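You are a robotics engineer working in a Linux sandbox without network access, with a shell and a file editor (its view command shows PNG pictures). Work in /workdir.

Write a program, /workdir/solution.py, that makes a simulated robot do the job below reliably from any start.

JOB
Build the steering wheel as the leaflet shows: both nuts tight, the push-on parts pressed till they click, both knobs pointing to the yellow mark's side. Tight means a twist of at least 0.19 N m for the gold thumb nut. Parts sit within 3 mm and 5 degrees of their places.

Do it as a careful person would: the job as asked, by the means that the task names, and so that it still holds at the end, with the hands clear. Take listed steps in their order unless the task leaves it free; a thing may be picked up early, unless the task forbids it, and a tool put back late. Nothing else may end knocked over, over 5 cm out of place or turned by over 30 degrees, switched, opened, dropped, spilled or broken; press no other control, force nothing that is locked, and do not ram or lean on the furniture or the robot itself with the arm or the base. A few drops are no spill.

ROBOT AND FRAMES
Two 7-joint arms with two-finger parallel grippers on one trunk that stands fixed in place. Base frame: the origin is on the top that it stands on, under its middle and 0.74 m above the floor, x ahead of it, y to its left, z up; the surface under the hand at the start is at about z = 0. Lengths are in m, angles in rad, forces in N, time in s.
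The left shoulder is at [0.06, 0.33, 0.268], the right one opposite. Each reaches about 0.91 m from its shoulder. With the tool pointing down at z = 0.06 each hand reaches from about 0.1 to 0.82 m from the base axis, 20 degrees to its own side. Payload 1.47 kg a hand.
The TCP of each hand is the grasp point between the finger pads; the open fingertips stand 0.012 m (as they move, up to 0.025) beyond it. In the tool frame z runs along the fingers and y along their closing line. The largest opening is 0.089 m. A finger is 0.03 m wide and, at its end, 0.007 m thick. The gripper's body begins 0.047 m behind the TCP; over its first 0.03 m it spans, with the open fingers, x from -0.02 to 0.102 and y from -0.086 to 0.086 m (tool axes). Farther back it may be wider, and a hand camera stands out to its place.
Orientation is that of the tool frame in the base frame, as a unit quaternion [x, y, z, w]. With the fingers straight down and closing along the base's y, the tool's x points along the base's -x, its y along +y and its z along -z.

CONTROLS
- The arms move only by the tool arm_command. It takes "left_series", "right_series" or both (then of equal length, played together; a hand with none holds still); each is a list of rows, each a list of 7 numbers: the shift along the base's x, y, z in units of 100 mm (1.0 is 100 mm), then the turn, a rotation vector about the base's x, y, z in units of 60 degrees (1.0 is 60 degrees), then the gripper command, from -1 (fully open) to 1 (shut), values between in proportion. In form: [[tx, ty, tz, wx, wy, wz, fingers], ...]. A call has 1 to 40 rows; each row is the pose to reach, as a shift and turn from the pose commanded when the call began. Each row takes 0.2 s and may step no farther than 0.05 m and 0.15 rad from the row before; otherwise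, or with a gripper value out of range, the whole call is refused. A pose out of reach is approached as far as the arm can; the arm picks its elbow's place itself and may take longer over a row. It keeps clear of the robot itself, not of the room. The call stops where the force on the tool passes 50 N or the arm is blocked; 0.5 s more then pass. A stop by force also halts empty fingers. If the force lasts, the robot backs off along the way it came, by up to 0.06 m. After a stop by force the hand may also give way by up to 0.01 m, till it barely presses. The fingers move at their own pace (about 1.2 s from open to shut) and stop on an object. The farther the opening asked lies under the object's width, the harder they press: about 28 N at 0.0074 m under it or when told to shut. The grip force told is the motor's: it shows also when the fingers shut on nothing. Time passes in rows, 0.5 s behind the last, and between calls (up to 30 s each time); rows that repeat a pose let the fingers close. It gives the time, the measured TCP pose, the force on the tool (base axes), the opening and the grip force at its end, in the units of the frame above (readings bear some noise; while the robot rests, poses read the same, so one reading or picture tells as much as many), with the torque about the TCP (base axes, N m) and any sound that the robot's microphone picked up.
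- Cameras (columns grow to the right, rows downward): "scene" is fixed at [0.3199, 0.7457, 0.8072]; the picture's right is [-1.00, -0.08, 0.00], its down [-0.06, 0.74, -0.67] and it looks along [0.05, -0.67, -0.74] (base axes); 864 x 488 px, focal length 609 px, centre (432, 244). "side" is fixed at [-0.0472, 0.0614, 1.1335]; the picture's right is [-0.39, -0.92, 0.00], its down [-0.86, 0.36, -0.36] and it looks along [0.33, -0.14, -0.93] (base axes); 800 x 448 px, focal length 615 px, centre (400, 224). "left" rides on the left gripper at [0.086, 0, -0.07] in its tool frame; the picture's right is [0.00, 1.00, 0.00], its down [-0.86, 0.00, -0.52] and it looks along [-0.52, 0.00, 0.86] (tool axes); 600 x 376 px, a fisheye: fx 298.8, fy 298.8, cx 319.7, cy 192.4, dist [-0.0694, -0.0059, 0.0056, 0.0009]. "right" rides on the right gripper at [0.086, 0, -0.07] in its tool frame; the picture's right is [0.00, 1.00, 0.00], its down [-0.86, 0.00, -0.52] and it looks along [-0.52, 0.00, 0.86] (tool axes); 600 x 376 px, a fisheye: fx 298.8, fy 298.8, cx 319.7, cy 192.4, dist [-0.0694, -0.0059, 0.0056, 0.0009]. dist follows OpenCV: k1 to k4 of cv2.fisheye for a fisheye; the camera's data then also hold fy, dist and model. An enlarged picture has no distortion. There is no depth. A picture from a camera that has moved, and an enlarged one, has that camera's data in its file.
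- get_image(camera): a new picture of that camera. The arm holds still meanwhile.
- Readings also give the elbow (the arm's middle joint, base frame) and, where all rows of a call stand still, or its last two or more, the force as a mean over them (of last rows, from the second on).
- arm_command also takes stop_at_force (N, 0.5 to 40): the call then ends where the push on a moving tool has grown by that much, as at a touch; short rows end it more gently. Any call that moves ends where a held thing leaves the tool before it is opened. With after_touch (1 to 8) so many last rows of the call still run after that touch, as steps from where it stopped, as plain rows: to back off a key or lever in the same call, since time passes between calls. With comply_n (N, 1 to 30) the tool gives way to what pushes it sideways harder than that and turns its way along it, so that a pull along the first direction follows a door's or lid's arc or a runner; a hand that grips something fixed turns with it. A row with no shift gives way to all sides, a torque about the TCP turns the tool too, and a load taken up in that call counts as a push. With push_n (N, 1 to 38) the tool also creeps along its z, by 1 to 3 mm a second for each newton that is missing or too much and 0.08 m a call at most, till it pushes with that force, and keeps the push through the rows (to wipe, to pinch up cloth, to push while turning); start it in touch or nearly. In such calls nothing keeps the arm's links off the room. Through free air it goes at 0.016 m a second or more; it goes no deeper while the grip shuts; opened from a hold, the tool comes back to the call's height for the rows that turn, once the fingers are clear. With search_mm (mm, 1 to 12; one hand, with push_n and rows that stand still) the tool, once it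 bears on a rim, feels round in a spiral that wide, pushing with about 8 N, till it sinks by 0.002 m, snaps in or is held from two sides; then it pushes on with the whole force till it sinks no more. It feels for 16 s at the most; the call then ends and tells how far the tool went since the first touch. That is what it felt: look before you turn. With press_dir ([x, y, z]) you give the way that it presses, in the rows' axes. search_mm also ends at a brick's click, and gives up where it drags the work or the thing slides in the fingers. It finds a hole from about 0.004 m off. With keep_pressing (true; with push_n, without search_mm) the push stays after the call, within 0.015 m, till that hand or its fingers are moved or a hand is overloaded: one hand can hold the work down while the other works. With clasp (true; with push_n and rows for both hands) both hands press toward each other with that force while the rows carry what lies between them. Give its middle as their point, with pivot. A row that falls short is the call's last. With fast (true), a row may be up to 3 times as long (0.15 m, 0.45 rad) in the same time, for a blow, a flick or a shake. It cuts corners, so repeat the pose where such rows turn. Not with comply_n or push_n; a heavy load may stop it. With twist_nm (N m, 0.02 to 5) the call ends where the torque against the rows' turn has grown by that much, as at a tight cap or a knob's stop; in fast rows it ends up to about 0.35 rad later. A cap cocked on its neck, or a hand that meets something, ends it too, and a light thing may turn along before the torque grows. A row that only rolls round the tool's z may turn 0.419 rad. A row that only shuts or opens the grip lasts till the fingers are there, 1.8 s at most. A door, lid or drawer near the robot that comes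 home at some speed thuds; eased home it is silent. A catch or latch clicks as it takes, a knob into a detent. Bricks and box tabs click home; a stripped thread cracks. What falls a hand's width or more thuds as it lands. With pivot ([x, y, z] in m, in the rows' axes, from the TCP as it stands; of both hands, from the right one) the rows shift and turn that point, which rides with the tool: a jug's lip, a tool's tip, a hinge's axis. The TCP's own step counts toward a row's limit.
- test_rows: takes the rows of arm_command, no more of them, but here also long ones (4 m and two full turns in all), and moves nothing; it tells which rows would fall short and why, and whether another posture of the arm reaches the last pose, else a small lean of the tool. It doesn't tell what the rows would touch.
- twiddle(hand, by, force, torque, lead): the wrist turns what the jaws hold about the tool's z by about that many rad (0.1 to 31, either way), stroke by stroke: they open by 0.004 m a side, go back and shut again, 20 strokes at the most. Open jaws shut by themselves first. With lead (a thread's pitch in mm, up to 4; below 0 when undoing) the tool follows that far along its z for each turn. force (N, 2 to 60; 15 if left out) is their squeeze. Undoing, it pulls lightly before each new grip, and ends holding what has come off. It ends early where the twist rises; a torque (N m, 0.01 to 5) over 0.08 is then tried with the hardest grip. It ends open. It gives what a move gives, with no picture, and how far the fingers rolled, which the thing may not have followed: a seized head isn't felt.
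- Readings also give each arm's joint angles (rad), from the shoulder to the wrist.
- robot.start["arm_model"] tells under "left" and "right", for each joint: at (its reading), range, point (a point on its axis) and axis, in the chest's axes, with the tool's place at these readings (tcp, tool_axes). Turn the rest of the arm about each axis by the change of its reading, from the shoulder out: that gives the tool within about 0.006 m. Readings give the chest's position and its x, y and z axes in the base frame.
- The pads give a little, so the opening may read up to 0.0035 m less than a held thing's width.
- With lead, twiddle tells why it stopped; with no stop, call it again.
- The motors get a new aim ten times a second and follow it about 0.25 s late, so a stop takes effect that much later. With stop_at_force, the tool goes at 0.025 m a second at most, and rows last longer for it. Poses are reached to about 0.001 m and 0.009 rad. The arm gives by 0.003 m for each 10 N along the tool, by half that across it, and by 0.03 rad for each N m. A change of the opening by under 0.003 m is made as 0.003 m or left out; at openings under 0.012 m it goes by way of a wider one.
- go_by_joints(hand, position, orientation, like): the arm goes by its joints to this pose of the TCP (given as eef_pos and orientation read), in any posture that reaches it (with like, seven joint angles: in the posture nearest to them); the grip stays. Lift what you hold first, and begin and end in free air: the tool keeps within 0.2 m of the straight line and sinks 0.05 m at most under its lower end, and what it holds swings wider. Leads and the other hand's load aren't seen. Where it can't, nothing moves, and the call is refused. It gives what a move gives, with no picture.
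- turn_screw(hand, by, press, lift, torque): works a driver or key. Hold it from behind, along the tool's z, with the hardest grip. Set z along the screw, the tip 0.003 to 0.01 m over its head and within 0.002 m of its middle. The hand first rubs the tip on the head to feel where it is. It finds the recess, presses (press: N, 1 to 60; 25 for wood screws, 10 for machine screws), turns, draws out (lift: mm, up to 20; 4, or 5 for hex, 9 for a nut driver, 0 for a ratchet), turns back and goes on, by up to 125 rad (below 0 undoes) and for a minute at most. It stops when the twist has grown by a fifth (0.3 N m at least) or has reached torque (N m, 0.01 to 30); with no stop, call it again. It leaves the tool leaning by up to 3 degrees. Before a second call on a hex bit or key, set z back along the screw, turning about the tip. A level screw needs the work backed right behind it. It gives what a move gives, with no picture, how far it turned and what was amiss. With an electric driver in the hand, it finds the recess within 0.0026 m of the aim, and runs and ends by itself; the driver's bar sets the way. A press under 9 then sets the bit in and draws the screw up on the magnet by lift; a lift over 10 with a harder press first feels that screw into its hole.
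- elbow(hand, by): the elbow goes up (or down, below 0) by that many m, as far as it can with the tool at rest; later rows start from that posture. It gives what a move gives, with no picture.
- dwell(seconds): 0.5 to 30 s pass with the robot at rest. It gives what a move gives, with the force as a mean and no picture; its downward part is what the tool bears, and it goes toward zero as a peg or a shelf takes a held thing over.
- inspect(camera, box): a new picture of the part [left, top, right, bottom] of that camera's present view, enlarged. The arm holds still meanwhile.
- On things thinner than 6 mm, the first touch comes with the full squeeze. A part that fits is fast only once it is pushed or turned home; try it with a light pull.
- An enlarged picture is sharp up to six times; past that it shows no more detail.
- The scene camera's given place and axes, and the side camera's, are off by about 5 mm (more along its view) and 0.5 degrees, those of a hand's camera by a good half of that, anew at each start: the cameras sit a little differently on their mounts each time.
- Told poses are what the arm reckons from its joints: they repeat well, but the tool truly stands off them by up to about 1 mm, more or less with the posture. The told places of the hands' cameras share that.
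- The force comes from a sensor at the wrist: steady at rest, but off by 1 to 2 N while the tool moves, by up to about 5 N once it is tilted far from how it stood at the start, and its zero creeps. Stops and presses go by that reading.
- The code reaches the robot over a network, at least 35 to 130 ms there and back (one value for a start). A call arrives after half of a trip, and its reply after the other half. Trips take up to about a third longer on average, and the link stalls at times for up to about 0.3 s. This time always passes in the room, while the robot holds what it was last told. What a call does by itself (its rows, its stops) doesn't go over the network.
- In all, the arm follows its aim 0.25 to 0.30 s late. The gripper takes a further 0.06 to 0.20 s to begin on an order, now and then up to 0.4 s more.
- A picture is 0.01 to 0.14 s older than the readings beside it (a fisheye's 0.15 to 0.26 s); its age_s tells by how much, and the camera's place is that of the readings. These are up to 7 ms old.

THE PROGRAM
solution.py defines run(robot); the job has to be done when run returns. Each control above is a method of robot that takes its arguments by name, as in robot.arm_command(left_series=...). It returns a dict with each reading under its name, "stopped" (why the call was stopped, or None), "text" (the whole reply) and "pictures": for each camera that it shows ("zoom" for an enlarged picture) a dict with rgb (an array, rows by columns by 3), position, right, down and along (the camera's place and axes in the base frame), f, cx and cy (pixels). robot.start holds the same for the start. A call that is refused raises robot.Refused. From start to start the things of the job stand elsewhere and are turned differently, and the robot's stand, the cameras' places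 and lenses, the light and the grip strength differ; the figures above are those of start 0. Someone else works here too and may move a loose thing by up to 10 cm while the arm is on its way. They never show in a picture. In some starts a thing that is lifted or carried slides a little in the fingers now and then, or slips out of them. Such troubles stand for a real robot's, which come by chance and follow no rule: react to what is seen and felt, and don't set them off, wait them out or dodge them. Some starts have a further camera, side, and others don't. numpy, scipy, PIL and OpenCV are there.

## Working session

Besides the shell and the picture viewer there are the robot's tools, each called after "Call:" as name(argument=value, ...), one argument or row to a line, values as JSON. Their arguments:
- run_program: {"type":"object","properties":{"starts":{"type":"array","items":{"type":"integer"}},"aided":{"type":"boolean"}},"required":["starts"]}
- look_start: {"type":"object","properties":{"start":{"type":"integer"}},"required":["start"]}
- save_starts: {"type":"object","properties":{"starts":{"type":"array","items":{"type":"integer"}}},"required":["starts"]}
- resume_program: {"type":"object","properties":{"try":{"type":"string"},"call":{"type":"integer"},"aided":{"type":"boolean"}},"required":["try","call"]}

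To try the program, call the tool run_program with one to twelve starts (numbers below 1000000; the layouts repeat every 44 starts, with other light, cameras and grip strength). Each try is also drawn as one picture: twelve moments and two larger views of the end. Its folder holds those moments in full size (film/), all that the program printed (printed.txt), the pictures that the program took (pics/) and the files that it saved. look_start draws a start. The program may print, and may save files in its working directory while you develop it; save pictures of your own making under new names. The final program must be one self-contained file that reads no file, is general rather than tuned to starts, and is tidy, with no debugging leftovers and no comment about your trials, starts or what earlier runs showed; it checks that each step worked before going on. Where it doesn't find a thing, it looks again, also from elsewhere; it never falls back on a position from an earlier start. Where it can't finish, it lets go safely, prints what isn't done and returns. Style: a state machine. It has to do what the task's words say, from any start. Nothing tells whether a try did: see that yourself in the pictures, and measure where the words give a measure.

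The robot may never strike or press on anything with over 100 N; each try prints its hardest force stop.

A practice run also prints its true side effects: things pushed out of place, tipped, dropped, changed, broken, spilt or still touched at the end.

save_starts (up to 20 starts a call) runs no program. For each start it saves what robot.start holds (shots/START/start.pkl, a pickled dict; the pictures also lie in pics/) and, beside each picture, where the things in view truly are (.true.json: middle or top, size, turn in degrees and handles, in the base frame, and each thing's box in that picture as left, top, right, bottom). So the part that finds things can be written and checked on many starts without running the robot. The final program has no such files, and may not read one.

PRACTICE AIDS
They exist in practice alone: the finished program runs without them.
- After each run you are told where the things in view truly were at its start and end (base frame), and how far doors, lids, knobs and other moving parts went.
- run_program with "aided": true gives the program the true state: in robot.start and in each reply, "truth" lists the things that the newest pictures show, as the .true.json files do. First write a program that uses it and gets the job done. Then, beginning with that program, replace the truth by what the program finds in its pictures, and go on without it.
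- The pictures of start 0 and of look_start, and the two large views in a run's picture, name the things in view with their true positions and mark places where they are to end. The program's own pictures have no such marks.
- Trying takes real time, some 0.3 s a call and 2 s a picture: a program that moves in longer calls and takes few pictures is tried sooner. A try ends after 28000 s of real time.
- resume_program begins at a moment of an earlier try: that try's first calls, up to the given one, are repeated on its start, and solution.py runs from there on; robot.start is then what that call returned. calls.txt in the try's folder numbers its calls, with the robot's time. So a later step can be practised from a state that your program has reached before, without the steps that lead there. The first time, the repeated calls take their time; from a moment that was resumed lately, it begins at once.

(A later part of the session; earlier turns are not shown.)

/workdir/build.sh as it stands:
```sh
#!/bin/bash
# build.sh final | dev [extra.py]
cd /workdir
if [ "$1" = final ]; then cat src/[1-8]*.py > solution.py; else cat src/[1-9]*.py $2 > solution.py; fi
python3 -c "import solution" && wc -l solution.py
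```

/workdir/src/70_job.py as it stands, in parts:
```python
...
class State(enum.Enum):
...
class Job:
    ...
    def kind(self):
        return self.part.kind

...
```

```bash
cd /workdir; cat src/90_dev.py src/25_parts.py src/55_world.py; cat lg.sh odd.sh; cat verify.py
```

```text
# ---------------------------------------------------------------- development hook
import pickle as _pk, time as _tm, os as _os, traceback as _tb
np.set_printoptions(suppress=True, linewidth=220, precision=1)
DEV = dict(stop=None, log=None, n=0, job=None, truth={}, t0=_tm.time(), depth=0)
_NAMES = {'circuit board':'board','light bar':'light bar','display':'display','face plate':'face','thumb nut':'nut','orange knob':'orange','purple knob':'purple','red cap':'red button','yellow cap':'yellow','green cap':'green button','blue cap':'blue','hand grip':'grip'}
_MODELS = {id(k.model): k.name for k in KINDS}; _MODELS.update({id(WHEEL): 'wheel', id(LEAFLET): 'leaflet', id(STAND): 'stand'})
_NAMES.update(wheel='wheel', leaflet='leaflet')
def _p(*a):
    if DEV['log'] is None: DEV['log'] = open('log.txt', 'w')
    print(*a, file=DEV['log'], flush=True)
def _tr(name, near):
    L = [t for t in DEV['truth'].get('now', []) if _NAMES.get(name, '?') in t['name']]
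    return min(L, key=lambda t: norm(np.array(t['centre']) - near)) if L else None
def _vs(body):
    name = _MODELS.get(id(body.model), 'other'); c = body.middle
    if name == 'wheel': c = apply(body.pose, (0, .002, .044))
    if name == 'leaflet': c = apply(body.pose, (0, .150, 0)) + rot(Z * heading(body.pose[:3, 0])) @ Y * .026
    s = f'{name} {c*1e3} y{heading(body.pose[:3,0])/DEG:.1f} t{body.tilt/DEG:.1f}'
    t = _tr(name, c)
    if t: s += f" ERR {(c-t['centre'])*1e3} y{wrap(heading(body.pose[:3,0])-t['yaw']*DEG)/DEG:.1f} T{t['tilt']}"
    return s
def _pack(b): return (_MODELS.get(id(b.model)) or b.model, b.pose)
class _Robot:
    def __init__(s, r): s.r = r; s.start = r.start; s.Refused = r.Refused
    def __getattr__(s, name):
        def f(**k):
            DEV['n'] += 1
            try: r = getattr(s.r, name)(**k)
            except s.r.Refused as e: DEV['n'] -= 1; _p('    REFUSED', name, e); raise
            if 'truth' in r: DEV['truth']['now'] = r['truth']
            if name in ('get_image', 'inspect'):
                for p in r['pictures'].values(): p['call'] = DEV['n']
                return r
            if name == 'test_rows':
                if 'every row' not in r['text']: _p('    test', r['text'][:250])
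                return r
            if name == 'dwell': return r
            if name == 'twiddle': _p('    keys', [a for a in r if not a.startswith(('left', 'right'))])
            h = k.get('hand') or ('left' if 'left_series' in k else 'right')
            P = make_pose(r[h+'_eef_pos'], Rotation.from_quat(r[h+'_orientation']).as_matrix()); y, l = tool_angles(P)
            x = [z[:150] for z in r['text'].split('\n') if not z.startswith(('left_', 'right_', 'clock', 'chest', 'stops so far', 'left joints', 'right joints'))]
            o = {a: b for a, b in k.items() if a in ('push_n', 'search_mm', 'stop_at_force', 'twist_nm')}
            _p(f"    {DEV['n']} t{r['clock']:.0f} {name[:4]}{len(k.get(h+'_series', []))} {h[0]} {P[:3,3]*1e3} y{y/DEG:.1f} l{l/DEG:.1f} g{r[h+'_finger_gap']*1e3:.1f} F{np.array(r[h+'_force'])} q{np.array(r[h+'_joint angles'])}", o or '', *x)
            return r
        return f
def _hook():
    g = globals()
    v0 = Arm.view
    def view(self, picture):
        v = v0(self, picture); v.call = picture.get('call'); v.cam = {k: x for k, x in picture.items() if k != 'rgb'}; v.raw = picture['rgb']; return v
    Arm.view = view
    def wrapfit(name):
        f0 = g[name]
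        def f(view, *a, **k):
            DEV['depth'] += 1
            try: m = f0(view, *a, **k)
            finally: DEV['depth'] -= 1
            if DEV['depth'] == 0:
                _p(f"      {name} #{view.call} sh{m.share:.2f} su{m.support:.2f} ev{m.evidence*1e3:.0f}", _vs(m.body))
                _os.makedirs('fits', exist_ok=True); fn = f'fits/{view.call:04d}.png'
                if not _os.path.exists(fn): cv2.imwrite(fn, np.asarray(view.raw)[..., ::-1])
                pk = lambda x: _pack(x.body) if isinstance(x, Match) else _pack(x) if isinstance(x, Body) else x.name if isinstance(x, Kind) else [pk(y) for y in x] if isinstance(x, list) else x
                pk2 = lambda x: (x[0] if isinstance(x[0], str) else None, x[1]) if isinstance(x, tuple) else [pk2(y) for y in x] if isinstance(x, list) else x
                job = DEV['job']; arm = min(job.arms, key=lambda a: norm(a.pose[:3, 3] - view.eye))
                with open('fits/all.pkl', 'ab') as o:
                    _pk.dump(dict(fn=name, call=view.call, cam=view.cam, eye=view.eye, hue=view.table_hue, tool=arm.pose, gap=arm.gap, state=DEV.get('state'), args=pk2(pk(list(a))), result=pk2(pk(m.body)), truth=DEV['truth'].get('now')), o)
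            return m
        g[name] = f
    for n in ('fit', 'pinpoint', 'settle', 'locate', 'recognise', 'in_fingers', 'askew'): wrapfit(n)
    r0 = rests
    def rs(view, kind, *a):
        DEV['depth'] += 1
        try: ms = r0(view, kind, *a)
        finally: DEV['depth'] -= 1
        if DEV['depth'] == 0 and a[-1]:
            m = foremost(ms); _p(f"      rests #{view.call} sh{m.share:.2f} su{m.support:.2f} ev{m.evidence*1e3:.0f}", _vs(m.body))
        return ms
    g['rests'] = rs
    p0 = pointing
    def pt(view, knob):
        b = p0(view, knob); _p('      pointing', _vs(b)); return b
    g['pointing'] = pt
    n0 = Scout.take_note
    def tn(self, view, kind, match):
        k = len(self.world.missing(kind)); n0(self, view, kind, match)
        if len(self.world.missing(kind)) < k: _p('      NOTED', _vs(match.body))
    Scout.take_note = tn
    h0 = hue_fits
    def hf(view, kind, body):
        r = h0(view, kind, body)
        if not r and body.model is kind.model: _p('      hue fails', kind.name)
        return r
    g['hue_fits'] = hf
    b0 = Planner.best
    def best(self, part, seat):
        t = _tm.time(); w = b0(self, part, seat)
        _p('   plan', w and f"{w.arm.side} cost {w.cost:.1f} turn {w.turn} open {w.opening*1e3:.0f} from {np.array(tool_angles(part.body.pose@w.grip))/DEG} to {w.goal[:3,3]*1e3} {np.array(tool_angles(w.goal))/DEG}", f'{_tm.time()-t:.1f}s'); return w
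    Planner.best = best
    def wrapstate(st):
        f0 = getattr(Job, st.name.lower())
        def f(self):
            DEV['job'] = self; DEV['state'] = st.name
            _p(f"== {st.name} {self.part and self.kind.name} {self.seat} t{self.arm.readings['clock']:.0f} real {_tm.time()-DEV['t0']:.0f}")
            if DEV['stop'] and st is not State.FINISH:
                r = DEV['stop'](self, st)
                if r: return r
            try: r = f0(self)
            except (Blocked, Dropped) as e:
                _p('   RAISED', type(e).__name__, [f'{x.name}:{x.lineno}' for x in _tb.extract_tb(e.__traceback__)][1:]); raise
            if st is State.SURVEY:
                _p('   eye', [a.eye_error * 1e3 for a in self.arms], 'missing', [p.kind.name for p in self.world.parts if not p.body], self.world.extent and self.world.extent[1:])
            return r
        setattr(Job, st.name.lower(), f)
    for st in State:
        if st is not State.DONE: wrapstate(st)
_hook()
_run = run
def run(robot):
    DEV['t0'] = _tm.time()
    try: _run(_Robot(robot))
    except Exception:
        _p(_tb.format_exc()); print(_tb.format_exc()[-600:])
# The wheel's own frame: x to the right, y toward the yellow mark, z up from the table. Parts stand on z = 0.
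PLATE_EDGE = [(0, 74.1), (60, 74), (90, 73.4), (110.4, 71.8), (117.5, 70.7), (122.8, 68.9), (127.2, 65.4), (130, 60.6),
              (132.5, 49.4), (134.7, 22), (134.9, 0), (134.4, -25), (132.8, -45), (130.3, -59), (127.7, -64.2),
              (123.4, -67.4), (112.2, -69.1), (102, -68.8)]
STUDS = [(-66, -40), (66, -40)]
PINS = [(x, y) for x in (-118, 118) for y in (-35, 35)]
STEMS = [(-35, -33), (35, -33), (-58, 36), (-58, 0), (58, 36), (58, 0)]
CHIPS = [(-54, 14, 12, 8), (54, 20, 6, 14), (52, -8, 10, 5), (-28, -28, 10, 6), (0, -30, 14, 14), (30, -32, 8, 12)]
LAMPS = ['green', 'green', 'yellow', 'red', 'yellow', 'green', 'green']
GRIP_LAYERS = [(0, 26.9, 114.8), (6, 29, 117.2), (12, 28.6, 116.4), (17, 27.6, 113.8), (20, 22.1, 108)]
BORED = dict(facing=-1, weight=2)

WHEEL = Model(
    Solid('carbon', [(side * x, y, z) for x, y in PLATE_EDGE for side in (-1, 1) for z in (43, 46)], 12),
    block(None, 0, -66, 196, 10, 40, 48), block(None, 0, 0, 250, 120, 0, 42),
    mark('yellow', 0, 65, 20, 12, 46.2, weight=4),
    mark('light', 0, 0, 162, 112, 66, 4, weight=0.3), mark('dark', 0, 0, 156, 106, 66, 1, weight=0.3),
    *[block(None, x, 0, 3, 112, 46, 66) for x in (-79.5, 79.5)],
    *[block(None, 0, y, 162, 3, 46, 66) for y in (-54.5, 54.5)],
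    *[drum('yellow', x, y, 5.5, 48, 50, weight=2) for x in (-66, 66) for y in (-40, 40)],
    *[drum(None, x, y, 3, 50, 75) for x, y in STUDS], *[drum(None, x, y, 3, 46, 52.9) for x, y in PINS],
    *[spot('light', x, y, 3, 53, weight=2) for x, y in PINS])
BOARD = Model(
    block('green', 0, 0, 150, 100, 0, 2, 2),
    block('plain', 0, 4, 35.8, 11.8, 2, 12, bevel=0.4, weight=2),
    block('plain', 0, 44, 19.7, 4.8, 2, 10, bevel=0.4, weight=2),
    *[block('plain', *chip, 2, 3.5, weight=1.5) for chip in CHIPS],
    *[spot('any', x, y, 3.6, 0, **BORED) for x, y in STUDS])
FACE = Model(
    block('any', 0, 0, 162, 112, 0, 3, 5), drum('dark', 0, -33, 13, 3, 15, bevel=1),
    *[drum('dark', x, y, 10.5, 3, 5) for x, y in STEMS],
    *[drum('light', x, y, 4, 5, 11, bevel=1, weight=0.5) for x, y in STEMS],
    *[mark('any', 0, y, length, width, z, facing=facing, weight=0.5)
      for y, length, width in ((12, 60, 44), (44, 58, 13)) for z, facing in ((3, 1), (0, -1))])
DISPLAY = Model(
    block('dark', 0, 0, 58, 42, 0, 20, 1, 0.6), mark('light', 0, 0, 52.3, 34.2, 20.1),
    mark('dark', 0, 11.6, 47, 5.6, 20.1), mark('dark', 0, -3.7, 10.2, 20.7, 20.1))
BAR = Model(
    block('grey', 0, 0, 56, 11, 0, 20, 1.5, 0.5), mark('dark', 0, 0, 20.6, 5.6, 0, facing=-1),
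    *[spot(colour, 7.5 * (k - 3), 0, 2.5, 20.3) for k, colour in enumerate(LAMPS)])
NUT = Model(
    drum('yellow', 0, 0, 12, 4.5, 15, bevel=1.3), drum('yellow', 0, 0, 7.5, 0, 4.5),
    spot('faint', 0, 0, 11, 15, weight=0.5), spot('dark', 0, 0, 4, 14.5), spot('dark', 0, 0, 3.35, 0.3, **BORED))
GRIP = Model(
    Solid('red', np.vstack([ring(0, 0, width, length, z, 0.44 * width) for z, width, length in GRIP_LAYERS]), 12),
    *[spot('dark', 0, y, 3.3, 0, **BORED) for y in (-35, 35)])
LEAFLET = Model(
    mark('paper', 0, 150, 420, 300, 0), block(None, 0, 150, 426, 306, -10, 0), block(None, 0, 150, 262, 306, -170, -10))
LEAFLET_SLOPE = 62 * DEG
STAND = Model(
    *[drum(None, 68, y, 66, 0, 330) for y in (-330, 330)], *[drum(None, 72, y, 72, 34, 105) for y in (-330, 330)],
    *[block(None, 0, y, 70, 60, 0, 90) for y in (-330, 330)],
    drum(None, 0, 0, 52, 0, 85), block(None, -30, 0, 206, 66, 80, 115), block(None, -130, 0, 200, 70, 110, 900))


def cap_model(colour):
    return Model(drum(colour, 0, 0, 9.5, 0, 13, bevel=1.4), spot('faint', 0, 0, 8.1, 13, weight=0.7))


def knob_model(colour):
    return Model(drum(colour, 0, 0, 10.3, 0, 18, bevel=2.2), spot('faint', 0, 0, 8.5, 18, weight=0.5),
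                 mark(f'on {colour}', 0, 4.25, 2.4, 8.5, 18.1, weight=2))


def fingertip(gap):
    """How far the fingertips stand beyond the TCP at this opening."""
    return np.interp(gap / MM, [0, 15, 30, 40, 55, 70, 80, 88.8], [23.8, 24.4, 24.4, 23.9, 21.5, 18.2, 15.1, 11.6]) * MM


def hand_model(gap):
    """The gripper in its tool frame. Only the fingers have a look."""
    return opened_hand(round(gap / MM / 2, 1))


@functools.lru_cache(maxsize=None)
def opened_hand(inner):
    tip = fingertip(2 * inner * MM) / MM
    elbow = 57 + 0.68 * inner
    solids = [block(None, 3, 0, 52, 104, -85, -45), block(None, 0, 0, 76, 104, -190, -85, 30),
              block(None, 73, 0, 74, 28, -125, -62), block(None, -46, 0, 26, 90, -122, -78)]
    for side in (-1, 1):
        solids += [block('dark', 0, side * (inner + 3.5), 29.6, 7, tip - 37, tip - 0.3),
                   block('dark', 0, side * (inner + 10.5), 15, 7, tip - 45, tip - 8.7),
                   block(None, 0, side * (inner + 11), 30, 16, tip - 52, tip - 37.5),
                   block(None, 0, side * (inner + 21), 30, 32, -80, tip - 54),
                   block(None, 0, side * (inner + 37 + elbow) / 2, 22, elbow - inner - 37, -80, tip - 61),
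                   block(None, 0, side * (inner + 25), 14, 16, tip - 54, tip - 45)]
    return Model(*solids)


# ---------------------------------------------------------------- what is known of the room

@dataclass(eq=False)
class Part:
    kind: Kind
    body: Body = None           # None while it isn't known where it lies
    seat: tuple = None          # set once it is fast on the wheel
    failed: list = field(default_factory=list)      # grasps that didn't work, as poses of the tool


@functools.lru_cache(maxsize=None)
def hand_balls(millimetres, padding):
    """The gripper's skin at an opening, as balls in the tool frame: bare at the fingers, padded behind them."""
    skin = hand_model(millimetres * MM).skin
    return np.c_[skin, np.where(skin[:, 2] > -0.03, 0, padding)]


def placed(balls, pose):
    return np.c_[apply(pose, balls[:, :3]), balls[:, 3]]


class World:
    def __init__(self):
        self.parts = [Part(kind) for kind in KINDS for _ in kind.seats]
        self.stand = Body(STAND, np.eye(4))
        self.wheel = self.leaflet = self.walls = self.extent = None
        self.bare = np.zeros(FLOOR.shape[:2], bool)

    def seat_pose(self, kind, seat, turn=0.0):
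        return self.wheel.pose @ make_pose(np.array([*seat, kind.foot]) * MM, rot(Z * turn))

    def at_seat(self, part, seat):
        """Whether a loose part stands at its seat already."""
        body = part.body
        return body.raised and body.tilt < 10 * DEG and apart(body.pose, self.seat_pose(part.kind, seat)) < 5 * MM

    def place_wheel(self, pose):
        """Sets the wheel flat on the table, in line with a pose of its own or of a plate on it."""
        self.wheel = Body(WHEEL, make_pose(pose[:3, 3] * (1, 1, 0), rot(Z * heading(pose[:3, 0]))))

    def table_frame(self):
        """The wheel's pose, turned so that its y points away from the robot."""
        return moved(self.wheel.pose, turn=Z * HALF * (self.wheel.pose[:3, 1] @ self.wheel.pose[:3, 3] < 0))

    def carrier(self, kind):
        """The body that bears the kind's seats, and those that stand on it."""
        base = FACE if kind.foot > FACE_KIND.foot else BOARD if BOARD_KIND.foot < kind.foot < FACE_KIND.foot else WHEEL
        bodies = self.assembly()
        carrier = next(body for body in bodies if body.model is base)
        return carrier, [body for body in bodies if body is not carrier]

    def fixtures(self):
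        return [body for body in (self.wheel, self.leaflet, self.stand) if body]

    def missing(self, kind):
        return [part for part in self.parts if part.kind is kind and not part.body and not part.seat]

    def assembly(self):
        mounted = [Body(part.kind.model, self.seat_pose(part.kind, part.seat)) for part in self.parts if part.seat]
        return [self.wheel, *mounted] if self.wheel else []

    def bodies(self, without=None):
        """All that is known to stand on the table."""
        loose = [part.body for part in self.parts if part.body and part is not without]
        return [*self.assembly(), *loose, self.stand] + [self.leaflet] * bool(self.leaflet)

    def obstacles(self, without=None):
        return self.bodies(without) + [self.walls] * bool(self.walls)

    def add_table(self, bare):
        """Widens the known table top, which lies square to the wheel. Walls may stand behind it and near its ends."""
        self.bare |= bare
        if self.wheel:
            frame = self.table_frame()
            cells = apply(inverse(frame), np.c_[FLOOR[self.bare], np.zeros(self.bare.sum())])
            low, high = np.percentile(cells[:, :2], [0.1, 99.9], axis=0)
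            self.extent = (inverse(frame), low, high)
            left, right, back = (low[0] - 0.13) / MM, (high[0] + 0.13) / MM, high[1] / MM
            self.walls = Body(Model(block(None, 0, back + 200, 3000, 400, 0, 2000),
                                    *[block(None, x, 0, 400, 3000, 0, 2000) for x in (left - 200, right + 200)]), frame)

    def on_table(self, points, margin=0.0):
        frame, low, high = self.extent
        local = apply(frame, points)[..., :2]
        return ((local > low + margin) & (local < high - margin)).all(-1)


#!/bin/bash
# lg.sh run pattern-from [n lines] [width]
awk -v p="$2" '$0~p{f=1} f' /workdir/runs/$1/log.txt | sed -E 's/ q\[[^]]*\]//; s/ +/ /g; s/\[ /[/g; s/stopped in row [0-9]+ \([a-z]+ hand\):/STOP/; s/the force on the tool changed.*/touch/; s/; the commanded.*//; s/(left|right) joints allow[^]]*\]//; s/arm_/a/; s/stop_at_force/sf/' | head -${3:-80} | cut -c1-${4:-170}
#!/bin/bash
# only the unusual sequences
python3 /workdir/seq.py "$@" | sed -E 's/^( survey [0-9]+s):.*/\1/' | grep -Ev "s: (p a )+g (set (p a )+g )*c al in (S )?f( [0-9]+ [0-9]+T)? ck( pr [0-9]+! ck)?$|: FIN$" | cut -c1-${W:-300}
python3 /workdir/leafmoves.py $(for r in "$@"; do echo ${r:0:3}; done | sort -u)
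import numpy as np
# true end poses (x, y, z in mm, turn): board, face, display, bar, nut, nut, orange, purple, red, yellow, green, blue, grip, grip
T={34:"327 80 56 -91;327 81 74 -91;339 80 62 -91;371 80 62 -91;287 14 77 79;288 146 76 142;294 116 80 -90;294 46 80 -91;364 138 78 0;328 139 78 0;363 22 78 0;327 23 78 0;329 198 56 -91;327 -38 56 89",
35:"378 81 56 -92;378 81 74 -93;390 80 62 -93;422 79 62 88;335 16 77 0;341 148 76 0;346 117 80 -93;343 47 80 -93;416 137 78 0;380 139 78 0;411 21 78 0;375 23 78 0;383 198 56 -93;373 -38 56 87",
36:"378 -70 56 -91;379 -70 74 -91;390 -70 62 -91;422 -71 62 -91;339 -4 76 0;337 -136 77 0;346 -35 80 -91;345 -105 80 -91;416 -13 78 0;380 -12 78 0;414 -129 78 0;378 -128 78 0;380 48 56 -91;376 -188 56 -90",
37:"378 -171 56 -90;378 -171 74 -90;390 -171 62 -90;422 -171 62 90;338 -237 77 0;337 -105 76 0;345 -136 80 -90;346 -206 80 -91;414 -113 78 0;378 -113 78 0;415 -229 78 0;379 -229 78 0;377 -52 56 -89;379 -288 56 -89",
38:"377 130 56 -90;378 130 74 -90;389 130 62 -90;421 130 62 -90;338 64 76 0;337 196 76 0;345 165 80 -91;345 95 80 -89;414 188 78 0;378 188 78 0;414 72 78 0;378 72 78 0;377 248 56 90;378 12 56 90",
39:"387 -135 56 -48;386 -136 74 -48;396 -127 62 -47;419 -106 62 133;402 -211 76 0;313 -114 76 0;338 -132 80 -47;386 -184 80 -48;374 -69 78 0;347 -93 78 0;452 -154 78 0;426 -178 78 0;308 -49 56 -48;467 -223 56 132",
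40:"379 -70 56 -92;378 -70 74 -93;391 -70 62 -92;423 -71 62 88;335 -134 77 0;341 -3 77 0;347 -33 80 -92;343 -103 80 -93;417 -14 78 0;381 -12 78 0;411 -129 78 0;375 -128 78 0;383 48 56 88;373 -188 56 88",
41:"378 -70 56 -90;379 -70 74 -90;390 -70 62 -89;422 -70 62 -89;338 -136 77 0;337 -4 76 0;345 -36 80 -89;346 -106 80 -89;414 -12 78 0;378 -12 78 0;415 -128 78 0;379 -128 78 0;377 48 56 -90;379 -188 56 90",
42:"378 -70 56 -87;379 -71 74 -87;390 -69 62 -88;422 -68 62 -87;341 -138 76 0;335 -6 76 0;344 -37 80 -89;347 -107 80 -88;412 -11 78 0;376 -13 78 0;417 -127 78 0;381 -129 78 0;373 48 56 -87;383 -188 56 -87",
43:"328 -69 56 -91;327 -70 74 -92;340 -70 62 -91;372 -70 62 89;290 -3 76 0;286 -135 76 0;295 -34 80 -91;293 -104 80 -91;365 -13 78 0;329 -12 78 0;362 -129 78 0;326 -128 78 0;331 48 56 88;324 -188 56 88"}
S=[([(0,0)],56,360),([(0,0)],74,360),([(0,12)],62,360),([(0,44)],62,180),*[([(-66,-40),(66,-40)],76.5,0)]*2,([(-35,-33)],80,360),([(35,-33)],80,360),([(-58,36)],78,0),([(-58,0)],78,0),([(58,36)],78,0),([(58,0)],78,0),*[([(-118,0),(118,0)],56,180)]*2]
for s,t in T.items():
    P=np.array([r.split() for r in t.split(';')],float); g=P[12:,0]+1j*P[12:,1]; c=g.mean(); u=(g[0]-g[1])/abs(g[0]-g[1])
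    if abs(np.angle(u*np.exp(-1j*np.radians(P[0,3]))))>2: u=-u
    yaw=np.degrees(np.angle(u)); d=[];a=[]
    for p,(seats,z,per) in zip(P,S):
        l=(p[0]+1j*p[1]-c)/u; d.append(np.hypot(min(abs(l-x-1j*y) for x,y in seats),p[2]-z)); a.append(abs((p[3]-yaw+per/2)%per-per/2) if per else 0)
    L=[l.split() for l in open(f'runs/041_start{s}/calls.txt') if l[0].isdigit()]; names=[l[3] for l in L]; first=names.index('test_rows')
    ep=[]; last=-99
    for i,n in enumerate(names):
        if n=='get_image' and i>first-8:
            if 'test_rows' in names[max(last,0):i] or last<0: ep.append((i+1,L[i][1],' '.join(x[:4] for x in names[i-6:i])))
            last=i
    print(s,'worst %.1f mm %.1f deg'%(max(d),max(a)),'twiddles',names.count('twiddle'),*['\n     '+str(e) for e in ep])
```

```bash
cd /workdir; ls x; cp -r src src_v1; cat src/40_finding.py; cat > x/stop_bar.py <<'E'
DEV['stop'] = lambda job, st: State.DONE if st is State.CHOOSE and job.part and job.kind.name == 'light bar' and job.part.seat else None
E
./build.sh dev x/stop_bar.py
```

```text
drops.py
e26.py
probe.py
quick.py
self.py
survey.py
# ---------------------------------------------------------------- finding things

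CELL = 2.5 * MM
FLOOR = np.stack([*np.meshgrid(np.arange(-0.15, 0.95, CELL), np.arange(-0.9, 0.9, CELL), indexing='ij')], -1)
FIRMLY_HELD = np.array([1.2 * MM, 0.5 * MM, 1 * MM, 0.2 * DEG, 0.3 * DEG, 4 * DEG])     # doubts along the tool's axes
LOOSELY_HELD = FIRMLY_HELD * (2, 1, 2, 2, 12, 1)
TINT_WEIGHTS = np.array([0.3, 1, 1], np.float32)


def doubts(level, height, tilt, turn):
    """A spread for fit, from mm and degrees."""
    return np.array([level * MM, level * MM, height * MM, tilt * DEG, tilt * DEG, turn * DEG])


def tints(rgb):
    red, green, blue = np.moveaxis(logs(rgb), -1, 0)
    return np.stack([(red + green + blue) / 3, red - green, blue - green], -1)


def blur(cells, width):
    """A Gaussian blur over a plan of the table; a wide one is done on a coarser grid."""
    cells, shrink = cells.astype(np.float32), max(int(width / CELL / 3), 1)
    small = cv2.resize(cells, None, fx=1 / shrink, fy=1 / shrink, interpolation=cv2.INTER_AREA)
    return cv2.resize(cv2.GaussianBlur(small, (0, 0), width / CELL / shrink), cells.shape[1::-1])


class Plan:
    """A wide picture laid flat at a height: where it shows bare table, and how the rest differs from that."""

    def __init__(self, view, height=6 * MM, covered=()):
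        self.view, self.points = view, np.dstack([FLOOR, np.full(FLOOR.shape[:2], height)])
        self.pixels = view.project(self.points)
        sight = self.points - view.eye
        self.seen = view.shows(self.pixels) & (norm(sight[..., :2]) < -1.3 * sight[..., 2])
        self.seen &= sample(view.silhouette(covered, 1 * MM), self.pixels) == 0
        tint = tints(sample(view.rgb, self.pixels))
        smooth = blur(tint, 3 * MM)
        if view.table_hue is None:
            central = self.seen & (abs(FLOOR - (0.3, 0)) < (0.22, 0.55)).all(-1)
        else:
            central = self.seen & (norm(smooth[..., 1:] - view.table_hue) < 0.15)
        if central.sum() < 500:
            raise Blocked
        typical, shading = np.median(smooth[central], 0), np.zeros(2)
        for tolerance in (0.12, 0.08, 0.07, 0.06):
            darker = np.clip(smooth[..., :1] - typical[0], -1, 0.2)
            self.bare = self.seen & (norm(smooth[..., 1:] - typical[1:] - darker * shading) < tolerance)
            values = smooth[self.bare & central]
            typical, spread = np.median(values, 0), np.cov(values.T)
            shading = spread[0, 1:] / spread[0, 0]
        self.table_hue = typical[1:]
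        self.bare = cv2.morphologyEx(self.bare.astype(np.uint8), cv2.MORPH_OPEN, np.ones((5, 5))) > 0
        self.nearness = blur(self.bare, 50 * MM)
        self.tint = tint - blur(tint * self.bare[..., None], 50 * MM) / (self.nearness[..., None] + 1e-4)

    def leads(self, tint, blob, span, known=(), count=3):
        """The middles of the patches most like a thing of this tint and size, with their scores."""
        usable = self.seen & ~self.bare & (self.nearness > 0.1)
        usable &= sample(self.view.silhouette(known, 3 * MM), self.pixels) == 0
        key, shade = np.float32(tint) * TINT_WEIGHTS, blur(self.tint, min(0.25 * blob, 6 * MM))[usable] * TINT_WEIGHTS
        along = shade @ key / (key @ key)
        across = norm(shade - along[:, None] * key) / norm(key)
        like = np.zeros(usable.shape)
        like[usable] = np.clip(np.minimum(along, 2.5 - along).clip(None, 1) - across, 0, 1)
        score = (blur(like, 0.6 * blob) - blur(like, 1.8 * blob))[usable]
        points, like, found = self.points[usable], like[usable] + 1e-6, []
        while len(found) < count and score.max(initial=0) > 0.08:
            peak = middle = points[score.argmax()]
            for _ in range(4):
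                near = norm(points - middle) < span
                middle = like[near] @ points[near] / like[near].sum()
            found.append((score.max(), middle))
            score[(norm(points - middle) < span + blob / 2) | (norm(points - peak) < blob)] = 0
        return found


def hue_fits(view, kind, body):
    """Whether the picture has the kind's colour where the body lies."""
    inside = (view.silhouette([body]) > view.silhouette(()))
    if not inside.any():
        return False
    hue, wanted = np.median(tints(view.rgb[inside])[:, 1:], 0) - view.table_hue, np.array(kind.tint[1:])
    strength = np.clip(hue @ wanted / (wanted @ wanted), 0.45, 1.6)
    return norm(hue - strength * wanted) < max(0.2, 0.1 + 0.22 * strength * norm(wanted))


def settle(view, body, reach, turn, others, spread):
    """The best match of a body that lies within reach and within a turn of where it is believed to lie."""
    step = max(body.model.span / 16, 1.5 * MM, 1.5 / view.scale(body.middle), reach / 14)
    count = int(turn * body.model.span / step / 1.3)
    body = scan(view, body, reach, step, np.linspace(-turn, turn, 2 * count + 1) if count else [0], others)
    flips = (0, HALF) if turn >= HALF else (0,)
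    return strongest(fit(view, body.moved(turn=Z * flip), spread, 1.3 * step, others) for flip in flips)


def pinpoint(view, body, others):
    """The same for a body that is nearly where it is believed to be. Edges that run side by side offer false matches,
    so the best one is tried against its neighbours."""
    spread = doubts(4, 1, 0.2, 2)
    best = strongest([fit(view, body, spread, 2.5 * MM, others), settle(view, body, 6 * MM, 3 * DEG, others, spread)])
    for step in (3 * MM, 1.5 * MM):
        neighbours = [best.body.moved(side * step) for side in (X, -X, Y, -Y)]
        best = strongest([best, *[fit(view, neighbour, spread, 0.85 * step, others) for neighbour in neighbours]])
    return best


def locate(view, body, reach, turn, others):
    """The same for a body that rests at a known height, which tells its distance better than its apparent size."""
    match = settle(view, body, reach, turn, others, doubts(8, 2, 0.1, 8))
    sight = match.body.middle - view.eye
    return replace(match, body=match.body.moved(sight * (body.middle - match.body.middle)[2] / sight[2]))


def in_fingers(view, held, axes):
    """The best match of a held body, which may have slid along the fingers or tilted between them."""
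    slid = foremost(fit(view, held.moved(axes @ (across, 0, along) * MM), FIRMLY_HELD, 2 * MM, axes=axes)
                    for along in (0, 3, 6, 9, 12) for across in (0, -2.5, 2.5))
    closing = axes[:, 1]
    centred = slid.body.moved(closing * ((held.middle - slid.body.middle) @ closing))
    slid = strongest([slid, *[fit(view, centred.moved(closing * side * MM), FIRMLY_HELD, 0.9 * MM, axes=axes)
                              for side in (0, -1, 1)]])
    tilted = foremost(fit(view, slid.body.moved(turn=closing * tilt * DEG), LOOSELY_HELD, 3 * MM, axes=axes)
                      for tilt in (0, -5, 5, -11, 11))
    return tilted if tilted.support > slid.support + 0.15 else slid


def end_face(view, body, height):
    """Points on an end of a cap or knob, in its own frame, and their tints in the picture."""
    grid = np.mgrid[-7:7.1:0.2, -7:7.1:0.2].reshape(2, -1).T * MM
    grid = grid[norm(grid) < 7 * MM]
    points = apply(body.pose, np.c_[grid, np.full(len(grid), height)])
    return grid, tints(sample(view.rgb, view.project(points)[None])[0])


def pointing(view, knob):
    """The knob turned as the long axis of the stripe on its top shows; as it is, if no stripe is seen."""
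    grid, shades = end_face(view, knob, knob.model.high[2])
    difference = norm(shades[:, 1:] - np.median(shades[:, 1:], 0))
    stripe = np.clip(difference / (np.percentile(difference, 96) + 1e-9) * 3 - 1, 1e-9, 1)
    spreads, axes = np.linalg.eigh(np.cov(grid.T, aweights=stripe))
    if spreads[1] < 4 * spreads[0]:
        return knob
    return knob.moved(turn=knob.pose[:3, 2] * (heading(axes[:, 1] * np.sign(stripe @ grid @ axes[:, 1])) - np.pi / 2))


def right_way_round(view, kind, match):
    """The outline of a cap or knob hardly tells its ends apart, but only its foot has a dark bore."""
    body = match.body
    sight = unit(apply(inverse(body.pose), view.eye) - body.model.middle)
    if kind.pinch.closing is not None or kind.fastening != 'press' or abs(sight[2]) < 0.35:
        return match
    grid, shades = end_face(view, body, body.model.high[2] * (sight[2] > 0))
    bored = np.percentile(shades[norm(grid) < 4.5 * MM, 0], 20) < np.median(shades[norm(grid) > 5.5 * MM, 0]) - 0.22
    body = body.moved(turn=body.pose[:3, 0] * HALF * (bored == (sight[2] > 0)))
    return replace(match, body=pointing(view, body) if kind.pointer and body.tilt < 40 * DEG else body)


def turned_like(kind, body, other):
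    """The body turned about its own axis, as far as that makes no difference, to stand most like the other."""
    turning = body.pose[:3, :3].T @ other.pose[:3, :3]
    turn = np.arctan2(turning[1, 0] - turning[0, 1], turning[0, 0] + turning[1, 1])
    if kind.period and not (kind.pointer and body.tilt > 40 * DEG):
        turn = round(turn / kind.period) * kind.period
    return body.moved(turn=body.pose[:3, 2] * turn)


def has_heading(kind, body):
    """Whether a turn about the upright changes how the part looks."""
    return kind.period > 0 or abs(body.pose[2, 2]) < 0.9


def leans(body):
    """Whether the body lies neither flat nor on a side."""
    return 0.1 < abs(body.pose[2, 2]) < 0.99


def rests(view, kind, place, reach, others):
    """The best matches of the kind near the place, one for each way it can rest there."""
    bodies = [Body(kind.model, kind.model.resting(rot(rest), place)) for rest in kind.rests]
    return [locate(view, body, reach, HALF * has_heading(kind, body), others) for body in bodies]


def landed(view, match, supports):
    """A small part shifted along the line of sight, as far as its apparent size allows, to where it comes to bear on
    something. The match is void if the part stays in the air, or sinks into the table."""
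    body = match.body
    supports = [other for other in supports if other.distance(body.middle) < body.model.span + 0.03]
    skin = apply(body.pose, body.model.skin)
    shifts = np.outer(np.linspace(-0.03, 0.03, 25), body.middle - view.eye)
    gaps = np.array([min([(skin + shift)[:, 2].min(), *[other.distance(skin + shift).min() for other in supports]])
                     for shift in shifts])
    if gaps.min() > 0.4 * body.model.span or (skin + shifts[0])[:, 2].min() < -3 * MM:
        return Match(body)
    first = (gaps < -0.5 * MM).argmax()
    return replace(match, body=body.moved(shifts[first - 1])) if first and body.model.span < 0.05 else match


def mistaken(view, body, known):
    """Whether the body only stands in for a known thing, or a feature of one, of its colour and about its size."""
    look, span = body.model.solids[0].look, body.model.span
    alike = [apply(other.pose, solid.centre) for other in known for solid in other.model.solids
             if solid.look == look and 0.4 < norm(solid.half) / span < 2]
    sight = unit(body.middle - view.eye)
    return any(norm(np.cross(point - view.eye, sight)) < 0.6 * span for point in alike)


def askew(view, matches, supports):
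    """The best match, near those given, of a body that may lie tilted and at a height that isn't known."""
    tilts = [np.zeros(3), *[rot(Z * bearing) @ X * 20 * DEG for bearing in np.arange(0, FULL, 60 * DEG)]]
    reach = 2 * MM + 0.12 * matches[0].body.model.span
    level = foremost(fit(view, match.body, doubts(6, 12, 0.1, 10), reach) for match in matches)
    tilted = strongest(fit(view, match.body.moved(turn=tilt), doubts(6, 12, 15, 10), reach)
                       for match in matches for tilt in tilts)
    return landed(view, tilted if tilted.support > level.support + 0.12 else level, supports)


def recognise(view, kind, place, reach, others, believed=None):
    """The best match of the kind near the place. Unless it is plainly flat on the table, it may lie on something."""
    raised = place[2] > 3 * MM
    hiders = [] if raised else others
    matches = [locate(view, believed, reach, 12 * DEG * has_heading(kind, believed), hiders)] if believed else []
    matches += rests(view, kind, place, reach, hiders)
    flat = foremost(matches)
    other = flat if flat.support > 0.75 and not raised else askew(view, matches, others)
    return right_way_round(view, kind, other if raised or other.support > flat.support + 0.2 else flat)


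2249 solution.py
```

Call:
run_program(
  starts=[35],
  aided=true,
)

```text
start 35: the program ran to its end; ended at 567 s after 334 calls; force stops 0; side effects: none; picture: runs/042_start35/film.png
truly, at the start (base frame, m): green circuit board middle [0.393, 0.343, 0.006], turned -10.0 degrees; aluminium face plate middle [0.436, -0.219, 0.008], turned -98.0 degrees; dash display middle [0.211, 0.191, 0.01], turned 91.0 degrees; shift light bar middle [0.238, 0.351, 0.006], turned -107.0 degrees; gold thumb nut middle [0.278, 0.007, 0.008], turned 98.0 degrees; gold thumb nut middle [0.117, -0.097, 0.008], turned -31.0 degrees; orange knob middle [0.446, -0.38, 0.009], turned 116.0 degrees; purple knob middle [0.248, 0.503, 0.009], turned 19.0 degrees; red button cap middle [0.253, -0.058, 0.007], turned 24.0 degrees; yellow button cap middle [0.313, -0.382, 0.007], turned -44.0 degrees; green button cap middle [0.495, 0.065, 0.007], turned 123.0 degrees; blue button cap middle [0.267, -0.209, 0.007], turned -5.0 degrees; red hand grip middle [0.507, 0.161, 0.01], turned -152.0 degrees; red hand grip middle [0.562, -0.312, 0.01], turned 26.0 degrees; carbon wheel plate middle [0.381, 0.08, 0.044], turned -90.0 degrees; leaflet middle [0.675, 0.146, 0.133], turned -91.0 degrees
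truly, at the end (base frame, m): green circuit board middle [0.377, 0.08, 0.056], turned -90.0 degrees; aluminium face plate middle [0.436, -0.219, 0.008], turned -98.0 degrees; dash display middle [0.211, 0.191, 0.01], turned 91.0 degrees; shift light bar middle [0.421, 0.08, 0.062], turned 90.0 degrees; gold thumb nut middle [0.278, 0.007, 0.008], turned 98.0 degrees; gold thumb nut middle [0.117, -0.097, 0.008], turned -31.0 degrees; orange knob middle [0.446, -0.38, 0.009], turned 116.0 degrees; purple knob middle [0.248, 0.503, 0.009], turned 19.0 degrees; red button cap middle [0.253, -0.058, 0.007], turned 24.0 degrees; yellow button cap middle [0.313, -0.382, 0.007], turned -44.0 degrees; green button cap middle [0.495, 0.065, 0.007], turned 123.0 degrees; blue button cap middle [0.267, -0.209, 0.007], turned -5.0 degrees; red hand grip middle [0.507, 0.161, 0.01], turned -152.0 degrees; red hand grip middle [0.562, -0.312, 0.01], turned 26.0 degrees; carbon wheel plate middle [0.381, 0.08, 0.044], turned -90.0 degrees; leaflet middle [0.675, 0.146, 0.133], turned -91.0 degrees
```

```bash
cd /workdir; awk '/light bar/{f=1} f' runs/042_start35/log.txt | grep -E "^==|plan|recognise|RAISED" | grep -A200 "== PLAN light bar" | sed -E 's/ +/ /g' | cut -c1-170 | head -130
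```

```text
== PLAN light bar (0, 44) t129 real 340
 plan left cost 1.3 turn None open 72 from [163.5 -35. ] to [310.7 415.1 25.3] [133.5 47.9] 0.3s
== APPROACH light bar (0, 44) t129 real 340
 recognise #89 sh1.00 su0.92 ev174 light bar [239.8 351. 5.5] y-106.5 t90.0 ERR [ 1.8 -0. -0.5] y0.5 T90
== PLAN light bar (0, 44) t134 real 351
 plan left cost 5.3 turn None open 72 from [163.5 -30. ] to [327.4 399.3 27.8] [163.5 -30. ] 0.6s
== APPROACH light bar (0, 44) t134 real 352
 recognise #92 sh1.00 su0.90 ev169 light bar [239.8 350.8 5.5] y-106.4 t90.1 ERR [ 1.8 -0.2 -0.5] y0.6 T90
 recognise #95 sh1.00 su0.95 ev185 light bar [239.9 350.6 5.5] y-106.3 t90.1 ERR [ 1.9 -0.4 -0.5] y0.7 T90
== GRASP light bar (0, 44) t144 real 375
== SET_DOWN light bar (0, 44) t151 real 391
 recognise #107 sh1.00 su0.93 ev179 light bar [325.4 400.4 5.5] y-106.4 t90.0 ERR [ 2.4 -0.6 -0.5] y0.6 T90
== PLAN light bar (0, 44) t160 real 419
 plan left cost 3.6 turn None open 72 from [-16.4 -15. ] to [337.5 386.9 24.6] [-46.4 60.8] 0.4s
== APPROACH light bar (0, 44) t160 real 420
 recognise #111 sh1.00 su0.82 ev158 light bar [323.2 400.9 5.5] y-106.4 t90.0 ERR [ 0.2 -0.1 -0.5] y0.6 T90
== PLAN light bar (0, 44) t171 real 441
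 plan left cost 5.0 turn None open 72 from [163.6 -15. ] to [324.4 400.2 26.4] [163.6 -15. ] 0.5s
== APPROACH light bar (0, 44) t171 real 442
 recognise #114 sh1.00 su0.94 ev180 light bar [325.7 400.3 5.5] y-106.5 t90.0 ERR [ 2.7 -0.7 -0.5] y0.5 T90
 recognise #117 sh1.00 su0.97 ev195 light bar [325.5 400. 5.5] y-106.5 t90.1 ERR [ 2.5 -1. -0.5] y0.5 T90
== GRASP light bar (0, 44) t185 real 472
== SET_DOWN light bar (0, 44) t192 real 487
 recognise #129 sh1.00 su0.96 ev190 light bar [325.7 400. 5.5] y-106.4 t90.0 ERR [ 2.7 -0. -0.5] y0.6 T90
== PLAN light bar (0, 44) t200 real 511
 plan left cost 3.6 turn None open 72 from [-16.4 -15. ] to [337.5 386.9 24.6] [-46.4 60.8] 0.3s
== APPROACH light bar (0, 44) t200 real 511
 recognise #133 sh1.00 su0.85 ev170 light bar [322.8 400.5 5.5] y-106.3 t90.0 ERR [-0.2 0.5 -0.5] y0.7 T90
== PLAN light bar (0, 44) t210 real 534
 plan left cost 5.0 turn None open 72 from [163.7 -15. ] to [324.4 400.2 26.4] [163.7 -15. ] 0.5s
== APPROACH light bar (0, 44) t210 real 534
 recognise #136 sh1.00 su0.95 ev185 light bar [325.7 399.8 5.5] y-106.3 t90.0 ERR [ 2.7 -0.2 -0.5] y0.7 T90
 recognise #139 sh1.00 su0.95 ev184 light bar [325.7 399.8 5.5] y-106.2 t90.1 ERR [ 2.7 -0.2 -0.5] y0.8 T90
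== GRASP light bar (0, 44) t224 real 570
== SET_DOWN light bar (0, 44) t232 real 587
 recognise #151 sh1.00 su0.93 ev175 light bar [325. 399.4 5.5] y-106.2 t90.0 ERR [ 2. -0.6 -0.5] y-0.2 T90
== PLAN light bar (0, 44) t240 real 612
 plan left cost 3.9 turn None open 72 from [-16.2 -15. ] to [337.6 386.9 24.6] [-46.2 60.8] 0.5s
== APPROACH light bar (0, 44) t240 real 613
 recognise #155 sh1.00 su0.79 ev143 light bar [322.3 400.6 5.5] y-106.1 t90.0 ERR [-0.7 0.6 -0.5] y-0.1 T90
== PLAN light bar (0, 44) t251 real 639
 plan left cost 5.0 turn None open 72 from [163.9 -15. ] to [324.4 400.2 26.4] [163.9 -15. ] 0.6s
== APPROACH light bar (0, 44) t251 real 639
 recognise #158 sh1.00 su0.97 ev195 light bar [325.1 399.8 5.5] y-106.2 t90.0 ERR [ 2.1 -0.2 -0.5] y-0.2 T90
 recognise #161 sh1.00 su0.96 ev190 light bar [325.2 399.6 5.5] y-106.2 t90.1 ERR [ 2.2 -0.4 -0.5] y-0.2 T90
== GRASP light bar (0, 44) t264 real 674
== SET_DOWN light bar (0, 44) t273 real 693
 recognise #173 sh1.00 su0.96 ev189 light bar [325.3 400.4 5.5] y-106.1 t90.0 ERR [ 2.3 -0.6 -0.5] y-0.1 T90
== PLAN light bar (0, 44) t281 real 717
 plan left cost 3.7 turn None open 72 from [-16.1 -15. ] to [337.6 386.9 24.6] [-46.1 60.8] 0.4s
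== APPROACH light bar (0, 44) t281 real 717
 recognise #177 sh1.00 su0.84 ev168 light bar [322.4 401.1 5.5] y-105.9 t90.0 ERR [-0.6 0.1 -0.5] y0.1 T90
== PLAN light bar (0, 44) t291 real 738
 plan left cost 5.0 turn None open 72 from [164.1 -15. ] to [324.4 400.2 26.4] [164.1 -15. ] 0.5s
== APPROACH light bar (0, 44) t291 real 738
 recognise #180 sh1.00 su0.80 ev124 light bar [325.1 400.4 5.5] y-106.1 t90.0 ERR [ 2.1 -0.6 -0.5] y-0.1 T90
 recognise #183 sh1.00 su0.98 ev196 light bar [325.1 400.2 5.5] y-106.0 t90.1 ERR [ 2.1 -0.8 -0.5] y-0.0 T90
== GRASP light bar (0, 44) t305 real 767
== SET_DOWN light bar (0, 44) t313 real 781
 recognise #195 sh1.00 su0.93 ev175 light bar [325.4 400.5 5.5] y-106.1 t90.0 ERR [ 2.4 -0.5 -0.5] y-0.1 T90
== PLAN light bar (0, 44) t321 real 807
 plan left cost 3.7 turn None open 72 from [-16.1 -15. ] to [337.6 386.9 24.6] [-46.1 60.8] 0.3s
== APPROACH light bar (0, 44) t321 real 807
 recognise #199 sh1.00 su0.85 ev172 light bar [322.7 401.2 5.5] y-106.0 t90.0 ERR [-0.3 0.2 -0.5] y-0.0 T90
== PLAN light bar (0, 44) t332 real 828
 plan left cost 5.0 turn None open 72 from [164. -15.] to [324.4 400.2 26.4] [164. -15.] 0.5s
== APPROACH light bar (0, 44) t332 real 828
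 recognise #202 sh1.00 su0.94 ev180 light bar [325.1 400.6 5.5] y-106.0 t90.0 ERR [ 2.1 -0.4 -0.5] y-0.0 T90
 recognise #205 sh1.00 su0.94 ev182 light bar [325.3 400.6 5.5] y-106.0 t90.1 ERR [ 2.3 -0.4 -0.5] y-0.0 T90
== GRASP light bar (0, 44) t346 real 858
== SET_DOWN light bar (0, 44) t354 real 873
 recognise #217 sh1.00 su0.95 ev184 light bar [325.5 399.9 5.5] y-105.9 t90.0 ERR [ 2.5 -0.1 -0.5] y0.1 T90
== PLAN light bar (0, 44) t361 real 895
 plan left cost 3.8 turn None open 72 from [-15.9 -15. ] to [337.6 387. 24.6] [-45.9 60.8] 0.4s
== APPROACH light bar (0, 44) t361 real 895
 recognise #221 sh1.00 su0.85 ev171 light bar [322.7 400.4 5.5] y-106.0 t90.0 ERR [-0.3 0.4 -0.5] y0.0 T90
== PLAN light bar (0, 44) t372 real 915
 plan left cost 5.0 turn None open 72 from [164. -15.] to [324.4 400.2 26.4] [164. -15.] 0.5s
== APPROACH light bar (0, 44) t372 real 916
 recognise #224 sh1.00 su0.93 ev179 light bar [325.5 399.9 5.5] y-105.9 t90.0 ERR [ 2.5 -0.1 -0.5] y0.1 T90
 recognise #227 sh1.00 su0.97 ev195 light bar [325.6 399.6 5.5] y-105.9 t90.1 ERR [ 2.6 -0.4 -0.5] y0.1 T90
== GRASP light bar (0, 44) t386 real 944
== SET_DOWN light bar (0, 44) t394 real 963
 recognise #239 sh1.00 su0.96 ev189 light bar [325. 400.2 5.5] y-105.8 t90.0 ERR [ 2. -0.8 -0.5] y0.2 T90
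== PLAN light bar (0, 44) t402 real 990
 plan left cost 3.9 turn None open 72 from [-15.8 -15. ] to [337.7 387. 24.6] [-45.8 60.8] 0.3s
== APPROACH light bar (0, 44) t402 real 990
 recognise #243 sh1.00 su0.82 ev156 light bar [322.1 400.9 5.5] y-105.8 t90.0 ERR [-0.9 -0.1 -0.5] y0.2 T90
== PLAN light bar (0, 44) t412 real 1013
 plan left cost 5.0 turn None open 72 from [164.2 -15. ] to [324.4 400.2 26.4] [164.2 -15. ] 0.4s
== APPROACH light bar (0, 44) t412 real 1014
 recognise #246 sh1.00 su0.88 ev156 light bar [324.9 400.1 5.5] y-105.8 t90.0 ERR [ 1.9 -0.9 -0.5] y0.2 T90
 recognise #249 sh1.00 su0.95 ev186 light bar [324.7 399.8 5.5] y-105.8 t90.1 ERR [ 1.7 -1.2 -0.5] y0.2 T90
== GRASP light bar (0, 44) t425 real 1044
== SET_DOWN light bar (0, 44) t433 real 1059
 recognise #261 sh1.00 su0.95 ev186 light bar [325.3 400. 5.5] y-105.7 t90.0 ERR [ 2.3 -1. -0.5] y0.3 T90
== PLAN light bar (0, 44) t440 real 1084
 plan left cost 3.9 turn None open 72 from [-15.7 -15. ] to [337.7 387. 24.6] [-45.7 60.8] 0.4s
== APPROACH light bar (0, 44) t440 real 1084
 recognise #265 sh1.00 su0.84 ev165 light bar [322.7 400.9 5.5] y-105.6 t90.0 ERR [-0.3 -0.1 -0.5] y0.4 T90
== PLAN light bar (0, 44) t450 real 1115
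 plan left cost 5.0 turn None open 72 from [164.4 -15. ] to [374.4 450.2 26.4] [164.4 -15. ] 0.9s
== APPROACH light bar (0, 44) t450 real 1115
 recognise #268 sh1.00 su0.97 ev193 light bar [325.2 399.8 5.5] y-105.6 t90.0 ERR [ 2.2 -1.2 -0.5] y0.4 T90
 recognise #271 sh1.00 su0.97 ev194 light bar [325.1 399.9 5.5] y-105.7 t90.1 ERR [ 2.1 -1.1 -0.5] y0.3 T90
== GRASP light bar (0, 44) t465 real 1156
== SET_DOWN light bar (0, 44) t472 real 1178
 recognise #283 sh1.00 su0.91 ev168 light bar [375.8 449.8 5.5] y-105.4 t90.0 ERR [ 2.8 -1.2 -0.5] y0.6 T90
== PLAN light bar (0, 44) t481 real 1216
 plan left cost 2.0 turn None open 72 from [-15.4 -25. ] to [389.5 435.3 23.5] [-45.4 57.9] 0.5s
== APPROACH light bar (0, 44) t481 real 1217
 recognise #287 sh1.00 su0.86 ev179 light bar [373.3 450.5 5.5] y-105.3 t90.0 ERR [ 0.3 -0.5 -0.5] y0.7 T90
 recognise #290 sh1.00 su0.84 ev175 light bar [373.2 450.9 5.5] y-105.1 t90.0 ERR [ 0.2 -0.1 -0.5] y0.9 T90
== GRASP light bar (0, 44) t498 real 1256
== SET_DOWN light bar (0, 44) t506 real 1273
 recognise #302 sh1.00 su0.91 ev209 light bar [375.3 451. 10.2] y-135.4 t0.0 ERR [-0.7 2. 0.2] y0.6 T0
== PLAN light bar (0, 44) t517 real 1311
 plan left cost 2.8 turn 3.141592653589793 open 72 from [-45.4 0. ] to [414.9 78.3 80.3] [-179.7 -0. ] 0.2s
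== APPROACH light bar (0, 44) t517 real 1311
 recognise #306 sh1.00 su0.97 ev241 light bar [375.9 449.9 10.2] y-135.3 t0.0 ERR [-0.1 0.9 0.2] y0.7 T0
 recognise #309 sh1.00 su0.95 ev231 light bar [375.9 449.9 10.2] y-135.4 t0.0 ERR [-0.1 0.9 0.2] y0.6 T0
== GRASP light bar (0, 44) t529 real 1340
== CARRY light bar (0, 44) t538 real 1357
== ALIGN light bar (0, 44) t543 real 1374
== INSERT light bar (0, 44) t546 real 1382
== FASTEN light bar (0, 44) t553 real 1415
== CHECK light bar (0, 44) t556 real 1421
== PRESS light bar (0, 44) t557 real 1424
== CHECK light bar (0, 44) t564 real 1438
== CHOOSE light bar (0, 44) t567 real 1445
```

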